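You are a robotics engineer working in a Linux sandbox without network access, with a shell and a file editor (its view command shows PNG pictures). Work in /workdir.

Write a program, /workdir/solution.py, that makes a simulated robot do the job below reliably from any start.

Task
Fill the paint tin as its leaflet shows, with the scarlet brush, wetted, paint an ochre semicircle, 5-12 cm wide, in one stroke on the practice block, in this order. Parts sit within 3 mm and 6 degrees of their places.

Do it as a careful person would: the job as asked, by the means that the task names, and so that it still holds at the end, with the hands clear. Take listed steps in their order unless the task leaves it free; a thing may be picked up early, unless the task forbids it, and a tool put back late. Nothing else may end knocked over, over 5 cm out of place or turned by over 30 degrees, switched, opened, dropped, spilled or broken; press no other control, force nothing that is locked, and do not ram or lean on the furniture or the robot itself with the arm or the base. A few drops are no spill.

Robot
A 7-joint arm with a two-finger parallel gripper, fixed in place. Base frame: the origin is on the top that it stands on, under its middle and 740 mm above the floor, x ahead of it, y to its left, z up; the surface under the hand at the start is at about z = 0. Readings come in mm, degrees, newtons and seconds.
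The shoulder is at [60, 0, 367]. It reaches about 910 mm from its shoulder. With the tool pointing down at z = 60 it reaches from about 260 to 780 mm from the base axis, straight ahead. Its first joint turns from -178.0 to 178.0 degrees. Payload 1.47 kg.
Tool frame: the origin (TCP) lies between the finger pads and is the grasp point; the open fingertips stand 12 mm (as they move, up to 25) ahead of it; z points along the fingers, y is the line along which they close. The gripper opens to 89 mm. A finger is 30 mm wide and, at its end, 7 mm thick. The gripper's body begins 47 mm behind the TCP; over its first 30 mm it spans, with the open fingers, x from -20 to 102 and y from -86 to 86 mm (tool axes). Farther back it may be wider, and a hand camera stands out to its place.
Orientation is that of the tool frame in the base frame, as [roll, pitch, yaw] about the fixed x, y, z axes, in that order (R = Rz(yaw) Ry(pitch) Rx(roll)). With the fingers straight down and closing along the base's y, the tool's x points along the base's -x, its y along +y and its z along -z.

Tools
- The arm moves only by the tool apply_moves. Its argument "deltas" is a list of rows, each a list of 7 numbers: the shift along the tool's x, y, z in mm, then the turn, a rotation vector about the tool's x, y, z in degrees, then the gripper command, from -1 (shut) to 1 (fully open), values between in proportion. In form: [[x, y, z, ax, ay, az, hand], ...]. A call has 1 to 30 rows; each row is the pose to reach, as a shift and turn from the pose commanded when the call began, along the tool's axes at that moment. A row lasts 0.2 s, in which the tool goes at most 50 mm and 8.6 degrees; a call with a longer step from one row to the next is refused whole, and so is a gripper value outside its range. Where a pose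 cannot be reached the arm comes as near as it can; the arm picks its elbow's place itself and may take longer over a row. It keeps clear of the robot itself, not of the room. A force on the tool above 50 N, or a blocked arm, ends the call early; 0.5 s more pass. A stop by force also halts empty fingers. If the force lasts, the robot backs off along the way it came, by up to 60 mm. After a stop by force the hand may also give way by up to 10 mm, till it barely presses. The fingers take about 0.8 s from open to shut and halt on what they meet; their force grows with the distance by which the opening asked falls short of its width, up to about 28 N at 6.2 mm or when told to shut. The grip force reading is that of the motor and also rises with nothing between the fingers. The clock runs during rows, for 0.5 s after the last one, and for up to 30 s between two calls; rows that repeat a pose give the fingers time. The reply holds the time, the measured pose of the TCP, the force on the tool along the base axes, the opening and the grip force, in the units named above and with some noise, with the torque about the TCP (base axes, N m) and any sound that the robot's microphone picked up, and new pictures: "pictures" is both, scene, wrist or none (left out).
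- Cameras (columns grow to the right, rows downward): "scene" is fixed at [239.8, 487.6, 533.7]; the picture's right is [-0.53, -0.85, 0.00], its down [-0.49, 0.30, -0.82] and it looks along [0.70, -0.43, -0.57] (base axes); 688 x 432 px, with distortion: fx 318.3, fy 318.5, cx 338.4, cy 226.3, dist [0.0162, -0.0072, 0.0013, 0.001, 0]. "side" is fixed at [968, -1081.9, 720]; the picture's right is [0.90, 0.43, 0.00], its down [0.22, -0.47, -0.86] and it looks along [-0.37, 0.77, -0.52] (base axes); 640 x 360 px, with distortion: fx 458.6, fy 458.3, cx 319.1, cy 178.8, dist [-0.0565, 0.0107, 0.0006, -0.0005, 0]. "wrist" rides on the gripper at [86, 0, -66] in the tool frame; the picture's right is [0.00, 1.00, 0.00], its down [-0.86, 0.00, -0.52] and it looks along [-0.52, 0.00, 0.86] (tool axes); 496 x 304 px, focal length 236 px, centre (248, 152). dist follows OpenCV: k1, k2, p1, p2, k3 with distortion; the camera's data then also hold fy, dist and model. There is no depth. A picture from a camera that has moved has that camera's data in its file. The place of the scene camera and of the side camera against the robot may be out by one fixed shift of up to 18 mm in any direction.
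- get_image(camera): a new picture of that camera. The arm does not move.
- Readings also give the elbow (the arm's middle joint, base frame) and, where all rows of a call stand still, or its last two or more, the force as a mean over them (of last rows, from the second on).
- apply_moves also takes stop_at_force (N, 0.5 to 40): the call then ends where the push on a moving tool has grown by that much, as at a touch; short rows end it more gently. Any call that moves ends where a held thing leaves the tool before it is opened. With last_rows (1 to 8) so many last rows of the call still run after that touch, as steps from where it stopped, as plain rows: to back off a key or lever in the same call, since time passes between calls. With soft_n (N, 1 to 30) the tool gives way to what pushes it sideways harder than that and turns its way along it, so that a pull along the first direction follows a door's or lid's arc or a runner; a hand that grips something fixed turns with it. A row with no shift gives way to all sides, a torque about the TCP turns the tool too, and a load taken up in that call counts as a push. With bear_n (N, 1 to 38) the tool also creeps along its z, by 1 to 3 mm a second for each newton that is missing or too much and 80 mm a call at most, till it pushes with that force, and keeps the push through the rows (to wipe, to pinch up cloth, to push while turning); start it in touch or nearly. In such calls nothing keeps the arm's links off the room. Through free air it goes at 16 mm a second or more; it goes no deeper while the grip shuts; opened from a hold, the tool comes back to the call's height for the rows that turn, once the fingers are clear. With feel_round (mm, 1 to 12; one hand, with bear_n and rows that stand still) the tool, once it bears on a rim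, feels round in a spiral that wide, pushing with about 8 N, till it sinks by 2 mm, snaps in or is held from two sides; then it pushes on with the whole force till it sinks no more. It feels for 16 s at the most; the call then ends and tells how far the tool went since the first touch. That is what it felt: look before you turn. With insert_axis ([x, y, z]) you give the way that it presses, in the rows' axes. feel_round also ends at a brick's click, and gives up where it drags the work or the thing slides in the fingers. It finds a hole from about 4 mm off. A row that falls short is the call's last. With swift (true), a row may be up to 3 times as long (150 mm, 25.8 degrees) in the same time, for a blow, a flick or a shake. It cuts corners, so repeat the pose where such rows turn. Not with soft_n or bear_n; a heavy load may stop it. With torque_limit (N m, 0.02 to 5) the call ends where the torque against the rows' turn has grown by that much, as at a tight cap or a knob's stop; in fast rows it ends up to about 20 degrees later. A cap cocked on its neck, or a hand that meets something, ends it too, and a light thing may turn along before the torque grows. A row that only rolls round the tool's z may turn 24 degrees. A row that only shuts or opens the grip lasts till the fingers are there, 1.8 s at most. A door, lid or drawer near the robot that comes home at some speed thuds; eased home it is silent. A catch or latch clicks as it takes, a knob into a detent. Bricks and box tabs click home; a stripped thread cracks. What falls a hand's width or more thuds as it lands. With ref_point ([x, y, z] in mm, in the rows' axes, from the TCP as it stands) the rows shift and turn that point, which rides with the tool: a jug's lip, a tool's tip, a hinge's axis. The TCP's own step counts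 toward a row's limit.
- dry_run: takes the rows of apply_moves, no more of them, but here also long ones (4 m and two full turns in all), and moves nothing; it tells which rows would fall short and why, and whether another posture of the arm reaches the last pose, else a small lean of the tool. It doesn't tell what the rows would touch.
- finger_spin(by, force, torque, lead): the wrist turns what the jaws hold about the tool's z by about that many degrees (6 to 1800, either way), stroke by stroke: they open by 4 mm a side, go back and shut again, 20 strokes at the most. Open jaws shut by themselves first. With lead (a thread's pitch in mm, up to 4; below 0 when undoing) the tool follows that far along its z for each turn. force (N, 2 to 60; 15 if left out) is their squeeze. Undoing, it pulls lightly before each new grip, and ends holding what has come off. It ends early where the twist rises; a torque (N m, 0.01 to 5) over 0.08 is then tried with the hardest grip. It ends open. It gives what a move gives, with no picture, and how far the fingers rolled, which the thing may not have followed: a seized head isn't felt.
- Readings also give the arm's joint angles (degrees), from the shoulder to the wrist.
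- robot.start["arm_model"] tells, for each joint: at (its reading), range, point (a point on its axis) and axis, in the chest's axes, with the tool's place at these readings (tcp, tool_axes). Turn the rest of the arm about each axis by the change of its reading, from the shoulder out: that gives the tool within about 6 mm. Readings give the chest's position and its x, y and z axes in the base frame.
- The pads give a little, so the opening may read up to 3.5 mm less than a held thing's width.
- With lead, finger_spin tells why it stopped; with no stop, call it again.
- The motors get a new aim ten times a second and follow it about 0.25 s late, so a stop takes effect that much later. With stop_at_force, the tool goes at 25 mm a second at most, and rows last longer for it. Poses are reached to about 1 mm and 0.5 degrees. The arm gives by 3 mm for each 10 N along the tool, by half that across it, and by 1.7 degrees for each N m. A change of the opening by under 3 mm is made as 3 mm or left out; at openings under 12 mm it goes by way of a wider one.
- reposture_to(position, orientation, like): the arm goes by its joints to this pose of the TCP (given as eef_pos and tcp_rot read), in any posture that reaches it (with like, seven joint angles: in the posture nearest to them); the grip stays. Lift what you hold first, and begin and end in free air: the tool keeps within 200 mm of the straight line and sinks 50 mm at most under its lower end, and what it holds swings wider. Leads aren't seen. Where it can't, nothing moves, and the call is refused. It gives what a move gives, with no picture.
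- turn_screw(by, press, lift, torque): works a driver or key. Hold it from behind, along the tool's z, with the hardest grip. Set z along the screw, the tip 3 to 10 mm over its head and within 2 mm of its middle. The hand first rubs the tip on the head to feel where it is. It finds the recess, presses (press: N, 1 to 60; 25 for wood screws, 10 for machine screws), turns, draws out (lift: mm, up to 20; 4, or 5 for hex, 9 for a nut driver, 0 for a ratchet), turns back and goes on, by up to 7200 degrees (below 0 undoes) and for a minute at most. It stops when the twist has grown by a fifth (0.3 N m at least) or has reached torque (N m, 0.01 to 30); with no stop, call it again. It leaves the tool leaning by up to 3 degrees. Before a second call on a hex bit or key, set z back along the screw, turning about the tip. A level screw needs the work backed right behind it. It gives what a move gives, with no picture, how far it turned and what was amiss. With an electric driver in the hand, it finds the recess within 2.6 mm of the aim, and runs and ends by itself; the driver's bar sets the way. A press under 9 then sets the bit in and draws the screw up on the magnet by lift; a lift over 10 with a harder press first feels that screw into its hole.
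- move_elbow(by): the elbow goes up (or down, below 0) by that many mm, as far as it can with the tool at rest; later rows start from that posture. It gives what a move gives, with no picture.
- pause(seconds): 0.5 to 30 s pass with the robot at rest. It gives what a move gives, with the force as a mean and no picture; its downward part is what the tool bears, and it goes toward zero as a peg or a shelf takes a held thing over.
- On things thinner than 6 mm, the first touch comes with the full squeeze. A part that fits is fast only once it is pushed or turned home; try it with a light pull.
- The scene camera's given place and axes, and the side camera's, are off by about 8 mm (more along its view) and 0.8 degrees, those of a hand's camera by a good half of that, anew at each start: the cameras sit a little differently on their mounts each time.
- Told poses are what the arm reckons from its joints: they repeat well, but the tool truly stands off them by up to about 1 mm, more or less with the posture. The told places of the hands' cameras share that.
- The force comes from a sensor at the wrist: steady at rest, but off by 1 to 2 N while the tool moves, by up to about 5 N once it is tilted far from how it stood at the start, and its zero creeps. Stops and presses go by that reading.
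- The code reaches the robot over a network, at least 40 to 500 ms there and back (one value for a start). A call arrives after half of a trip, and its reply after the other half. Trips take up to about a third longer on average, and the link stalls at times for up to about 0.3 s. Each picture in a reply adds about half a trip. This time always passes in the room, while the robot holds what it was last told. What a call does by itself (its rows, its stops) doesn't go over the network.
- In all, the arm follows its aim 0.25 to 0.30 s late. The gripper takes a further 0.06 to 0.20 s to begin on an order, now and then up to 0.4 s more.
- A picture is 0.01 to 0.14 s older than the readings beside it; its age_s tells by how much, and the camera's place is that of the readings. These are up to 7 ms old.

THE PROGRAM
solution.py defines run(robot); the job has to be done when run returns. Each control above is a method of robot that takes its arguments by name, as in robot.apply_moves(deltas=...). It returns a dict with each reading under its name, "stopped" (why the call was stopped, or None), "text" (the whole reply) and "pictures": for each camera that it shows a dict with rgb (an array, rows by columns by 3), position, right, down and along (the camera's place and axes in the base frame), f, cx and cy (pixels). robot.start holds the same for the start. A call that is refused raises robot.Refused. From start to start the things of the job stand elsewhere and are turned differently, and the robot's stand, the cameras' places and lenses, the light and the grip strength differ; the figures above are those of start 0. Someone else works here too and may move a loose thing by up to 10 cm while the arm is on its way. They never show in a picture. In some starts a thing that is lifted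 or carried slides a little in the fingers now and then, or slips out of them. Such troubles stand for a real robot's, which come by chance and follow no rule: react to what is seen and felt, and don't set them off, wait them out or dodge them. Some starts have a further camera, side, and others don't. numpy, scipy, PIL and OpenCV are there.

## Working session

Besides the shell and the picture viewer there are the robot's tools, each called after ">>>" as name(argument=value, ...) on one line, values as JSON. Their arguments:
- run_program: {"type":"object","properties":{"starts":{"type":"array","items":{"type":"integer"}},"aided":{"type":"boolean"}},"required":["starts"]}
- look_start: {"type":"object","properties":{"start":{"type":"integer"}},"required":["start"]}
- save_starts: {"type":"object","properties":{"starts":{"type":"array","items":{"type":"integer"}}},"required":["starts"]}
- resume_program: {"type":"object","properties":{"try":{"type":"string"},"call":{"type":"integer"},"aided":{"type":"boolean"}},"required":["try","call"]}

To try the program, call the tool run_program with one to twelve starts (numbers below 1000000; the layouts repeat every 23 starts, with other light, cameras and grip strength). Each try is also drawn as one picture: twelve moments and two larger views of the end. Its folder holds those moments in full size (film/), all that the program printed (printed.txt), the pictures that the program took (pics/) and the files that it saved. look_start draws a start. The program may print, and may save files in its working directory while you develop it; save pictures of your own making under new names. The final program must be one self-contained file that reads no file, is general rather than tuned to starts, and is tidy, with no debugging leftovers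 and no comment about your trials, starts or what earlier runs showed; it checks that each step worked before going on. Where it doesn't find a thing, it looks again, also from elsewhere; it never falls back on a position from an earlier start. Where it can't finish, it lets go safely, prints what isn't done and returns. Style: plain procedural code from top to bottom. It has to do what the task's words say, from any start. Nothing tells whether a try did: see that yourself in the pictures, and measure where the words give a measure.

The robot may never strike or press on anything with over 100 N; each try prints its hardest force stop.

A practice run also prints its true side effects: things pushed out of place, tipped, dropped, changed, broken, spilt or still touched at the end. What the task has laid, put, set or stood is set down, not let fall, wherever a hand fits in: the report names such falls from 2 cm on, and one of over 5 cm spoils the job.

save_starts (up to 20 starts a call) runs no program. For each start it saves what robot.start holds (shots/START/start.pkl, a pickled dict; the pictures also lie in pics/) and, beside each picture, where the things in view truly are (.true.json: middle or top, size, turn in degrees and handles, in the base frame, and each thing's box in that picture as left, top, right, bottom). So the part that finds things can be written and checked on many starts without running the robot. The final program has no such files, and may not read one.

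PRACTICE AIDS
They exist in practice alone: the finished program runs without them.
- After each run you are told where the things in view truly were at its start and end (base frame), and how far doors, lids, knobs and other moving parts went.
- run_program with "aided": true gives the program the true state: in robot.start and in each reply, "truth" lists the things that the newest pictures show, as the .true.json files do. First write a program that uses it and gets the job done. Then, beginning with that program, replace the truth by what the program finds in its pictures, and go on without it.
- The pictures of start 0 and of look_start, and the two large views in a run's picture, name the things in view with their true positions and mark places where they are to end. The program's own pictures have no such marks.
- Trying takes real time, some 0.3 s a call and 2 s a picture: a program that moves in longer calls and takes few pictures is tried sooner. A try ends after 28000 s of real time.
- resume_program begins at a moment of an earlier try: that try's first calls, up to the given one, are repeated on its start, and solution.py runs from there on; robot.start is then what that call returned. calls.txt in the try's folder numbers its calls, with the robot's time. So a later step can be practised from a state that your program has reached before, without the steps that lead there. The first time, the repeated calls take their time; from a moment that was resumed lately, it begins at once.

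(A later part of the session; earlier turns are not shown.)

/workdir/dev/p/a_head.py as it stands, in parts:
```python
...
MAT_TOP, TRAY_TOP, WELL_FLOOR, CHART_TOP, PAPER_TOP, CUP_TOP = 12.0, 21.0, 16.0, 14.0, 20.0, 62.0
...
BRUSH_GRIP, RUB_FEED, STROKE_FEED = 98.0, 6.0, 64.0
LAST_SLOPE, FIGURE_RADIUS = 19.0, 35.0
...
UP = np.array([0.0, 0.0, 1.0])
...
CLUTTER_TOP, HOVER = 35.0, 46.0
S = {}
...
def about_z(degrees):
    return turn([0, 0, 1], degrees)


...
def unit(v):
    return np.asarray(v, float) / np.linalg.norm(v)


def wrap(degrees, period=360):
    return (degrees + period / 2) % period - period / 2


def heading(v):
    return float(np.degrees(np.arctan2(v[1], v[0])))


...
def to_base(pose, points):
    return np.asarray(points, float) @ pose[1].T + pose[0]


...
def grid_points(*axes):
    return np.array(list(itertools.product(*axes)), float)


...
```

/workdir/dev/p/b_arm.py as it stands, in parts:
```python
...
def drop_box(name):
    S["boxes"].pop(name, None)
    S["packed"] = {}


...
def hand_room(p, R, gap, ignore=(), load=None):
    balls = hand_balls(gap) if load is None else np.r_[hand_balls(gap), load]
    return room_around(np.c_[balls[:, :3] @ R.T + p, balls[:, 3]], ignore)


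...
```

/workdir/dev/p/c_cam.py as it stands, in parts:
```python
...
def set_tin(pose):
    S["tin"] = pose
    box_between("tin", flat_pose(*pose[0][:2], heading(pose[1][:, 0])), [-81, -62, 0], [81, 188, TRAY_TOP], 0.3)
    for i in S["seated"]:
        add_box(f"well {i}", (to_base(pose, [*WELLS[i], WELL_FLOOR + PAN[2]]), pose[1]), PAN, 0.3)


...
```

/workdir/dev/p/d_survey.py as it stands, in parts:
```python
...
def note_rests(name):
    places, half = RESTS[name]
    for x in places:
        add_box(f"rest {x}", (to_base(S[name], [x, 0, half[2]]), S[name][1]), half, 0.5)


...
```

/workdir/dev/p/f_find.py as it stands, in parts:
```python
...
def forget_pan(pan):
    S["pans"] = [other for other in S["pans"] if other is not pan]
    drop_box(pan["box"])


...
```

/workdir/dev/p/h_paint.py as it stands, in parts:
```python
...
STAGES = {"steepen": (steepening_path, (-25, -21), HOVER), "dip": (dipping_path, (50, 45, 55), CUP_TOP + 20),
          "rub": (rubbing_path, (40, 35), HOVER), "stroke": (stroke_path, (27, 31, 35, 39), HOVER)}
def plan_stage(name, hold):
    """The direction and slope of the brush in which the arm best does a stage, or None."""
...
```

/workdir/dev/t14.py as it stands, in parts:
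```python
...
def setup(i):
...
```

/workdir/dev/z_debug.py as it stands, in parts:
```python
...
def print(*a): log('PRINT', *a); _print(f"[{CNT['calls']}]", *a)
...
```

View /workdir/v/a.png

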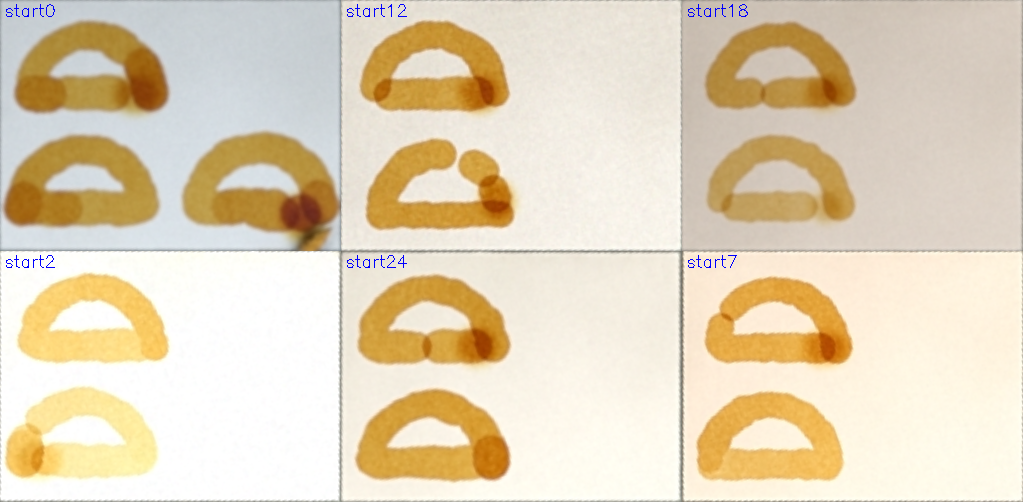

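```bash
cd /workdir; cat > dev/z_x.py <<'EOF'

X = {'shift': None, 'rows': (9, 3), 'veer': 0}
_bt = brush_tool
def brush_tool(hold, tip, yaw, slope, feed=0.0, veer=0.0): return _bt(hold, tip, yaw + veer, slope, feed)
def chatter(path, yaw):
    return max(-(b[0] - a[0]) @ about_z(yaw + (a[3] + b[3]) / 2)[:, 0] / (np.linalg.norm(b[0] - a[0]) + 0.1) * np.tan(np.radians(a[1]))
               for a, b in zip(path, path[1:] + path[-1:]))
def stroke_path(hold, yaw, slope):
    centre, R = S["block"]
    R = R @ about_z(180 * (R[:, 0] @ S["tin"][1][:, 0] < 0))
    outward = ((centre - S["shoulder"]) * [1, 1, 0]) @ R
    shift = np.clip(unit(outward) * np.clip(380 - np.linalg.norm(outward), 0, 36), -22, 22) if X['shift'] is None else X['shift']
    n, m = X['rows']
    angles = np.linspace(0, np.pi, n + 1)
    figure = np.r_[np.c_[-np.cos(angles), np.sin(angles), 0 * angles], grid_points(np.linspace(1, -1, m + 1)[1:], (0,), (0,))]
    paths = []
    for mirror, order in itertools.product((1, -1), (1, -1)):
        tips = shift + FIGURE_RADIUS * (figure[::order] * [mirror, 1, 1] - [0, 0.5, 0])
        run = np.r_[0, np.cumsum(np.linalg.norm(np.diff(tips, axis=0), axis=1))]
        tips = to_base((centre + UP * PAPER_TOP, R), tips)
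        veer = -mirror * order * X['veer']
        landing = [(tips[0], slope, feed, -veer / 2) for feed in (-6, -3, 0)]
        paths.append(landing + [(tip, slope + (LAST_SLOPE - slope) * part, 3 + (STROKE_FEED - 3) * part, veer * (part - 0.5)) for tip, part in zip(tips, run / run[-1])])
    return min(paths, key=lambda path: chatter(path, yaw))
def variant(slopes, last, veer, rows):
    X.update(veer=veer, rows=rows); globals().update(LAST_SLOPE=last); STAGES['stroke'] = (stroke_path, slopes, HOVER)
EOF
cat > dev/t37.py <<'EOF'
__name__='x'; exec(open('dev/t14.py').read()); exec(open('dev/z_x.py').read())
FIGURE_RADIUS=31.
for i in map(int,sys.argv[1:]):
    setup(i); t=time.time()
    for p in list(S['pans']): forget_pan(p)
    S['seated']=set(range(12)); set_tin(S['tin']); drop_box('tube'); note_rests('brush'); drop_box('brush'); out=[]
    hold=(180,39,11.3 if i in (0,1,2,7,12,17,18,22) else 15,13.2)
    for v in (((15,),15,0,(9,3)),((19,),15,0,(9,3)),((23,),15,0,(9,3)),((15,),15,60,(12,7)),((15,),15,120,(14,9)),((24,),19,60,(12,7)),((24,),19,120,(14,9))):
        variant(*v); p=plan_stage('stroke',hold)
        out.append('none' if p is None else f"y{wrap(p['yaw']-heading(S['tin'][1][:,0])):.0f} c{p['cost']:.0f} ch{chatter(stroke_path(hold,p['yaw'],p['slope']),p['yaw']):.2f} r{min(hand_room(*x,10,('clutter',)) for x in p['poses']):.0f}")
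    print(i,' | '.join(out))
EOF
(python3 dev/t37.py 0 1 18 3 4 6 & python3 dev/t37.py 8 9 10 11 14 15 19 20; wait) | sort -n
```

```text
0 y-95 c59 ch0.26 r11 | y-95 c57 ch0.30 r12 | y-95 c55 ch0.35 r14 | y-95 c61 ch0.20 r10 | none | y-115 c49 ch0.21 r14 | y-115 c29 ch0.06 r14
1 y-80 c61 ch0.25 r10 | y-100 c57 ch0.29 r12 | y-100 c55 ch0.34 r13 | y-100 c62 ch0.18 r9 | none | y-100 c50 ch0.31 r18 | y-100 c33 ch0.12 r14
3 none | none | y10 c118 ch0.31 r10 | none | none | none | none
4 none | y-169 c104 ch0.29 r3 | y-169 c100 ch0.32 r7 | none | none | none | none
6 y14 c121 ch0.26 r4 | none | y54 c93 ch0.23 r6 | y14 c120 ch0.25 r3 | none | y-126 c88 ch0.18 r11 | y-106 c76 ch0.08 r11
8 none | none | y36 c101 ch0.26 r7 | none | none | y-124 c92 ch0.16 r11 | y-104 c84 ch0.09 r11
9 none | none | none | none | none | none | none
10 y-104 c98 ch0.24 r9 | y-124 c87 ch0.22 r11 | y-124 c82 ch0.26 r12 | none | none | y-104 c86 ch0.28 r11 | y-4 c79 ch0.35 r9
11 none | none | y55 c96 ch0.24 r6 | none | none | y-125 c93 ch0.17 r11 | y-125 c92 ch0.12 r11
14 none | y-170 c105 ch0.29 r4 | y-170 c100 ch0.32 r7 | none | none | none | y30 c100 ch0.28 r6
15 none | none | none | none | none | y-11 c95 ch0.36 r11 | none
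18 y-80 c60 ch0.25 r10 | y-100 c58 ch0.29 r12 | y-100 c56 ch0.34 r13 | y-100 c76 ch0.18 r9 | none | none | y-100 c32 ch0.12 r14
19 none | none | y12 c118 ch0.31 r10 | none | none | none | none
20 y-125 c107 ch0.19 r4 | y-125 c94 ch0.22 r11 | y55 c95 ch0.24 r7 | none | none | y-5 c88 ch0.37 r11 | y-25 c79 ch0.29 r11
```

```bash
cd /workdir && ls dev dev/p && wc -l dev/p/*.py
```

```text
dev:
build.sh
cal.py
cal1.pkl
cols.pkl
crops.py
e1.py
e2.py
e3.py
e4.py
e5.py
e6.py
e7.py
ed.py
fake.py
geo.py
h_paint_clutch.py
h_paint_old.txt
h_paint_stop.py
kin.py
lay.py
lay2.py
lib0.py
mont.py
moved.py
off.py
p
rect.py
rev.py
show.py
t1.py
t10.py
t11.py
t12.py
t13.py
t14.py
t15.py
t16.py
t17.py
t18.py
t19.py
t2.py
t20.py
t21.py
t22.py
t23.py
t24.py
t25.py
t26.py
t27.py
t28.py
t29.py
t3.py
t30.py
t31.py
t32.py
t33.py
t34.py
t35.py
t36.py
t37.py
t4.py
t5.py
t6.py
t7.py
t8.py
t9.py
tr.py
tr2.py
z_debug.py
z_e.py
z_paint.py
z_res.py
z_x.py

dev/p:
a_head.py
b_arm.py
c_cam.py
d_survey.py
e_pan.py
f_find.py
g_fill.py
h_paint.py
y_main.py
z_collect.py
  116 dev/p/a_head.py
  286 dev/p/b_arm.py
  368 dev/p/c_cam.py
  238 dev/p/d_survey.py
  130 dev/p/e_pan.py
  153 dev/p/f_find.py
  433 dev/p/g_fill.py
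  257 dev/p/h_paint.py
   62 dev/p/y_main.py
   40 dev/p/z_collect.py
 2083 total
```

```bash
cd /workdir && cat dev/p/a_head.py dev/p/b_arm.py
```

```text
"""Fill the paint tin as its leaflet shows, then paint an ochre semicircle on the practice block.

Lengths are in mm and angles in degrees. A pose is a pair (position, rotation matrix) in the base
frame. The tin's own frame has x along the rows of wells and y towards the open lid.
"""
import itertools

import cv2
import numpy as np
from scipy.ndimage import binary_fill_holes, distance_transform_edt, gaussian_filter1d
from scipy.optimize import least_squares, linear_sum_assignment
from scipy.spatial.transform import Rotation

# The leaflet's order: the row by the hinge from left to right, then the front row, then the tube.
NAMES = ["lemon yellow", "yellow ochre", "orange", "cadmium red", "rose", "violet",
         "cobalt blue", "turquoise", "sap green", "burnt umber", "lamp black", "chinese white"]
COLOURS = np.array([[235, 215, 30], [190, 140, 45], [238, 110, 20], [210, 35, 30], [225, 90, 160],
                    [95, 45, 150], [35, 70, 185], [25, 150, 155], [60, 135, 35], [100, 58, 35],
                    [35, 35, 38], [235, 235, 228]], float)
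HUES = np.array([60, 38, 20, 0, -45, -105, -129, -175, 108])
OCHRE, UMBER, BLACK, WHITE = 1, 9, 10, 11
EDGE_CONTRAST = 1.2
MAT_GREY = (105, 113, 110)

# Sizes of the things. Heights count from the table top.
MAT_TOP, TRAY_TOP, WELL_FLOOR, CHART_TOP, PAPER_TOP, CUP_TOP = 12.0, 21.0, 16.0, 14.0, 20.0, 62.0
TRAY = np.array([79.15, 60.05])
WELLS = np.array([[-59.5 + 23.8 * i, y] for y in (36.0, -10.0) for i in range(6)])
SWATCHES = np.array([[-59.7 + 23.9 * i, y, CHART_TOP] for y in (160.2, 105.0) for i in range(6)])
GROOVE = np.array([0.0, -46.5])
PAN, PAINT, LETTERING, STRIPE = np.array([9.5, 15.0, 5.5]), (8.2, 13.7), 2.0, -2.2
BLOCK = np.array([85.0, 62.5])
CUP_RADIUS, TUBE_LEVEL, BRUSH_LEVEL = 33.0, 24.0, 27.0
TUBE_RADIUS, BAND, GROOVE_LEVEL = 4.5, 45.0, 20.5
RESTS = {"tube": ((-35.5, 35.5), (4.5, 10, 12.5)), "brush": ((-31, 49), (6, 15, 14))}

# The brush is held that far from its tip, and fed through the fingers by these angles.
BRUSH_GRIP, RUB_FEED, STROKE_FEED = 98.0, 6.0, 64.0
LAST_SLOPE, FIGURE_RADIUS = 19.0, 35.0
BENCH_LOW, BENCH_HIGH, LEAFLET_LEAN = (-450, -310), (450, 290), 25.0

# The hand: its camera, and how far the fingertips stand ahead of the TCP at each opening.
CAMERA_AT = np.array([86.0, 0.0, -66.0])
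CAMERA_AXES = Rotation.from_matrix([[0, -0.8557, -0.5175], [1, 0, 0], [0, -0.5175, 0.8557]]).as_matrix()
TIP_GAPS, TIP_AHEAD = [0, 9, 19, 30, 40, 50, 70, 89], [24.5, 25.2, 25.3, 25.0, 24.1, 22.9, 19.0, 12.0]
UP = np.array([0.0, 0.0, 1.0])

# Things are carried with their lowest point at HOVER, over everything but the cup.
CLUTTER_TOP, HOVER = 35.0, 46.0

S = {}


class Trouble(Exception):
    """A step did not work out; the caller may look again and retry."""


# ---------------------------------------------------------------- geometry

def turn(axis, degrees):
    return cv2.Rodrigues(np.asarray(axis, float) * np.radians(degrees))[0]


def about_x(degrees):
    return turn([1, 0, 0], degrees)


def about_y(degrees):
    return turn([0, 1, 0], degrees)


def about_z(degrees):
    return turn([0, 0, 1], degrees)


def rotation_vector(R):
    return Rotation.from_matrix(R).as_rotvec(degrees=True)


def unit(v):
    return np.asarray(v, float) / np.linalg.norm(v)


def wrap(degrees, period=360):
    return (degrees + period / 2) % period - period / 2


def heading(v):
    return float(np.degrees(np.arctan2(v[1], v[0])))


def hand_down(yaw, tilt=0.0):
    """Fingers down with the camera on the side that yaw points to; a positive tilt lifts the camera."""
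    return about_z(yaw) @ np.diag([1.0, -1.0, -1.0]) @ about_y(tilt)


def flat_pose(x, y, yaw, z=0.0):
    return np.array([x, y, z], float), about_z(yaw)


def to_base(pose, points):
    return np.asarray(points, float) @ pose[1].T + pose[0]


def to_local(pose, points):
    return (np.asarray(points, float) - pose[0]) @ pose[1]


def grid_points(*axes):
    return np.array(list(itertools.product(*axes)), float)


def tip_ahead(gap):
    return float(np.interp(gap, TIP_GAPS, TIP_AHEAD))


# ---------------------------------------------------------------- arm model

def learn_arm(start):
    model, chest = start["arm_model"], np.array(start["chest position"])
    S["arm"] = {"at": np.array(model["at"]), "range": np.array(model["range"]),
                "point": np.array(model["point"]) + chest,
                "axis": np.array([unit(a) for a in model["axis"]]),
                "tcp": np.array(model["tcp"]) + chest,
                "tool": Rotation.from_matrix(np.array(model["tool_axes"]).T).as_matrix()}
    S["shoulder"] = S["arm"]["point"][1]


def forward(q):
    """The tool's position and rotation, and each joint's point and axis."""
    arm, R, t = S["arm"], np.eye(3), np.zeros(3)
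    points, axes = np.empty((7, 3)), np.empty((7, 3))
    for i in range(7):
        points[i], axes[i] = R @ arm["point"][i] + t, R @ arm["axis"][i]
        R = R @ turn(arm["axis"][i], q[i] - arm["at"][i])
        t = points[i] - R @ arm["point"][i]
    return R @ arm["tcp"] + t, R @ arm["tool"], points, axes


def solve_near(p, R, seed, tidy=False):
    """Joint angles for a pose, from a seed; tidy also brings the elbow over the arm's plane."""
    q, weight = np.array(seed, float), np.array([0, 0, 1, 0, 0.25, 0, 0])
    for step in range(45):
        here, axes_now, points, axes = forward(q)
        error = np.r_[p - here, 200 * cv2.Rodrigues(R @ axes_now.T)[0].ravel()]
        miss = np.linalg.norm(error)
        if miss < 0.2 and (not tidy or step > 10):
            return q
        if step > 20 and miss > 15:
            return None
        J = np.r_[np.cross(axes, here - points).T, 200 * axes.T]
        change = np.degrees(J.T @ np.linalg.solve(J @ J.T + 16 * np.eye(6), error))
        if tidy and step < 14:
            null = np.linalg.svd(J)[2][-1]
            change -= null * np.clip(0.7 * (null @ (weight * q)) / (null @ (weight * null) + 0.02), -10, 10)
        q += change * min(1.0, 25 / max(np.abs(change).max(), 1e-9))
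    return None


def within_limits(q, margin=4.0):
    low, high = S["arm"]["range"].T
    return q is not None and np.all(q > low + margin) and np.all(q < high - margin) and q[3] > 28


def postures(p, R):
    """The elbow-up postures that reach a pose, the plainest first."""
    wrist = p - 247 * R[:, 2] - S["shoulder"]
    if np.linalg.norm(wrist) > 715:
        return []
    found, steep = [], R[2, 2] < -0.9
    for fifth, sixth in ((0, 30 * steep), (90, 60), (-90, 60)):
        if steep and any(abs(q[2]) < 15 for q in found):
            break
        q = np.array([heading(wrist), 25, 0, 120, fifth, sixth, 0.0])
        M = forward(q)[1].T @ R
        q[6] = np.degrees(np.arctan2(M[1, 0] - M[0, 1], M[0, 0] + M[1, 1]))
        q = solve_near(p, R, q, tidy=True)
        if q is not None:
            q[::2] = wrap(q[::2])
            if within_limits(q) and abs(q[2]) < 60 and all(np.abs(q - k).max() > 15 for k in found):
                found.append(q)
    return sorted(found, key=awkwardness)


def awkwardness(q):
    return (0.3 * abs(q[2]) + 0.15 * abs(q[4]) + max(0, 55 - q[3]) + 2 * max(0, q[3] - 170)
            + 0.5 * max(0, abs(q[2]) - 25) + max(0, abs(q[6]) - 150) + max(0, abs(q[4]) - 150) + max(0, -q[5] - 75))


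# ---------------------------------------------------------------- obstacles

def add_box(name, pose, half, margin=1.0):
    S["boxes"][name] = (np.array(pose[0], float), np.array(pose[1], float), np.array(half, float), margin)
    S["packed"] = {}


def drop_box(name):
    S["boxes"].pop(name, None)
    S["packed"] = {}


def box_between(name, frame, low, high, margin=1.0):
    low, high = np.array(low, float), np.array(high, float)
    add_box(name, (to_base(frame, (low + high) / 2), frame[1]), (high - low) / 2, margin)


def room_around(balls, ignore=()):
    """The least free distance between balls (x, y, z, radius) and the known obstacles."""
    key = tuple(ignore)
    if key not in S["packed"]:
        kept = [box for name, box in S["boxes"].items() if name not in ignore]
        S["packed"][key] = [np.array(column) for column in zip(*kept)]
    centre, axes, half, margin = S["packed"][key]
    over = np.abs((balls[None, :, :3] - centre[:, None]) @ axes) - half[:, None]
    distance = np.linalg.norm(np.maximum(over, 0), axis=2) + np.minimum(over.max(axis=2), 0)
    return float((distance - balls[:, 3] - margin[:, None]).min())


def hand_balls(gap):
    """Balls in the tool frame that cover the hand at an opening."""
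    key = round(gap)
    if key not in S["hands"]:
        tip, half = tip_ahead(key), key / 2
        side = [[x, half + y, tip - z, 0] for x in (-15, -7.5, 0, 7.5, 15)
                for y, z in ((0, 0), (7, 0), (0, 7), (7, 7), (0, 16), (13, 16), (13, 30), (0, 30))]
        side += [[x, half + 8, tip - 48, 12] for x in (-8, 8)]
        side += [[0, half * 0.85 + 26, tip - 60, 13], [0, half * 0.72 + 43, tip - 78, 14]]
        side += [[x, y, -49, 3] for x in (-23, 23) for y in (0, 25, 49)]
        side += [[0, 26, -74, 29], [0, 22, -106, 35], [0, 16, -136, 40]]
        middle = [[91, 0, -83, 24], [60, 0, -108, 14], [-42, 0, -102, 30],
                  [0, 0, -172, 52], [0, 0, -215, 46], [0, 0, -255, 48]]
        S["hands"][key] = np.r_[side, np.array(side) * [1, -1, 1, 1], middle]
    return S["hands"][key]


def hand_room(p, R, gap, ignore=(), load=None):
    balls = hand_balls(gap) if load is None else np.r_[hand_balls(gap), load]
    return room_around(np.c_[balls[:, :3] @ R.T + p, balls[:, 3]], ignore)


def arm_room(points):
    along = np.linspace(0, 1, 5)[:, None]
    return room_around(np.c_[points[5] + along * (points[3] - points[5]), [68, 78, 72, 72, 80]], ("column",))


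def posture_room(q, gap, ignore=(), load=None):
    p, R, points, _ = forward(q)
    return min(hand_room(p, R, gap, ignore, load), arm_room(points))


def posture_for(p, R, gap, ignore=(), load=None, room=0.0):
    """A posture for the pose in which hand and arm are free, or None."""
    if hand_room(p, R, gap, ignore, load) >= room:
        for q in postures(p, R):
            if arm_room(forward(q)[2]) >= 0:
                return q
    return None


def follow_poses(q, poses, gap, ignore=(), load=None, room=0.0):
    """The posture after passing through the poses from q, or None if one is blocked or out of reach."""
    for p, R in poses:
        q = solve_near(p, R, q)
        if not within_limits(q, 2) or posture_room(q, gap, ignore, load) < room:
            return None
    return q


def stand_obstacles():
    base = flat_pose(0, 0, 0)
    box_between("table", base, [-2000, -2000, -100], [2000, 2000, 0])
    box_between("stand", base, [-141, -132, 67], [141, 219, 101], 4)
    box_between("foot", base, [-100, -100, 0], [100, 110, 70], 4)
    box_between("column", base, [-15, -75, 100], [135, 75, 470], 8)
    box_between("post", base, [-135, 140, 100], [-65, 210, 900], 8)


# ---------------------------------------------------------------- moving

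def command(name, **arguments):
    try:
        reply = getattr(S["robot"], name)(**arguments)
    except S["robot"].Refused as refusal:
        raise Trouble(f"{name} was refused: {refusal}")
    S["now"] = reply
    return reply


def tool_pose():
    now = S["now"]
    return np.array(now["eef_pos"], float), Rotation.from_euler("xyz", now["tcp_rot"], degrees=True).as_matrix()


def joints():
    return np.array(S["now"]["joint angles"], float)


def opening():
    return float(S["now"]["finger_gap"])


def run_rows(poses, **options):
    """One call through the poses; tells whether something stopped it."""
    here, axes = tool_pose()
    rows = [[float(v) for v in (*(axes.T @ (p - here)), *rotation_vector(axes.T @ R), S["grip"])]
            for p, R in poses]
    return bool(command("apply_moves", deltas=rows, **options)["stopped"])


def move_to(p, R=None, step=30.0, **options):
    """Move straight to a pose; tells whether something stopped the move."""
    while True:
        here, axes = tool_pose()
        spin = rotation_vector(axes.T @ (axes if R is None else R))
        count = int(max(1, np.ceil(np.linalg.norm(p - here) / step), np.ceil(np.linalg.norm(spin) / 7)))
        parts = [i / count for i in range(1, min(count, 29) + 1)]
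        poses = [(here + (p - here) * t, axes @ turn(spin, t)) for t in parts + parts[-1:]]
        stopped = run_rows(poses, **options)
        if stopped or count <= 29:
            return stopped


def move_by(shift, step=30.0, **options):
    return move_to(tool_pose()[0] + shift, None, step, **options)


def set_opening(gap):
    S["grip"] = float(np.clip(gap / 44.5 - 1, -1, 1))
    run_rows([tool_pose()] * 2)


def way_is_free(route, gap, load):
    """Whether the straight joint moves through the postures keep off all obstacles."""
    first, last = (posture_room(q, gap, (), load) for q in (route[0], route[-1]))
    start, end = forward(route[0])[0], forward(route[-1])[0]
    for a, b in zip(route, route[1:]):
        count = int(np.ceil(np.abs((b - a) * [3, 3, 2, 2, 1, 1, 0.5]).max() / 4)) + 1
        for t in np.arange(1, count + 1) / count:
            q = a + t * (b - a)
            p = forward(q)[0]
            need = min(7, first - 1 + 0.1 * np.linalg.norm(p - start), last - 1 + 0.1 * np.linalg.norm(p - end))
            if posture_room(q, gap, (), load) < need:
                return False
    return True


def plan_way(begin, goal, gap, load):
    """Postures from begin to goal, over the lowest of several arches that is free."""
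    start, end = forward(begin)[0], forward(goal)[0]
    count = int(np.ceil(np.abs((goal - begin) * [1 / 30, 1 / 25, 1 / 45, 1 / 40, 1 / 60, 1 / 45, 1 / 165]).max()))
    for lift, pull in ((0, 0), (20, 0), (45, 0), (45, 70), (90, 0), (90, 90), (160, 60), (160, 170), (240, 220)):
        parts = [i / count for i in range(1, count)]
        route = [begin]
        for t in ([0] + parts + [1] if lift else parts):
            q = begin + t * (goal - begin)
            p, R = forward(q)[:2]
            outward = (p - S["shoulder"]) * [1, 1, 0]
            p = p - unit(outward) * np.clip(np.linalg.norm(outward) - 330, -pull, pull)
            p[2] = start[2] + t * (end[2] - start[2]) + lift
            route.append(solve_near(p, R, q))
        route.append(goal)
        if all(within_limits(q, 1) for q in route[1:]) and way_is_free(route, gap, load):
            return route[1:]
    return None


def swing_to(q):
    """Go by the joints to a posture, or if that is refused, in rows along the same way; tells whether it was stopped."""
    p, R = forward(q)[:2]
    try:
        return bool(command("reposture_to", position=p.tolist(), like=q.tolist(),
                            orientation=Rotation.from_matrix(R).as_euler("xyz", degrees=True).tolist())["stopped"])
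    except Trouble:
        begin = joints()
        count = int(np.abs(q - begin) @ [3, 3, 2, 2, 1, 1, 1] / 7) + 3
        way = [forward(begin + t * (q - begin))[:2] for t in np.linspace(0, 1, count)]
        for first in range(0, count, 20):
            poses = way[first:first + 20]
            if run_rows(poses + poses[-1:]) or np.linalg.norm(tool_pose()[0] - poses[-1][0]) > 5:
                return True
        return False


def travel(goal):
    """Go through free air to a posture, with whatever is held."""
    begin, gap, load = joints(), opening(), S["load"]
    route = plan_way(begin, goal, gap, load)
    if route is None:
        middle = np.array([(begin[0] + goal[0]) / 2, 0, 0, 130, 0, 50, (begin[6] + goal[6]) / 2])
        legs = plan_way(begin, middle, gap, load), plan_way(middle, goal, gap, load)
        if None in legs:
            raise Trouble("no free way")
        route = legs[0] + legs[1]
    for q in route:
        if swing_to(q):
            raise Trouble("something stopped the arm on its way")


def effort(q):
    return awkwardness(q) + 0.12 * np.abs((q - joints()) * [1, 1, 1, 1, 1, 1, 0.6]).max()
```

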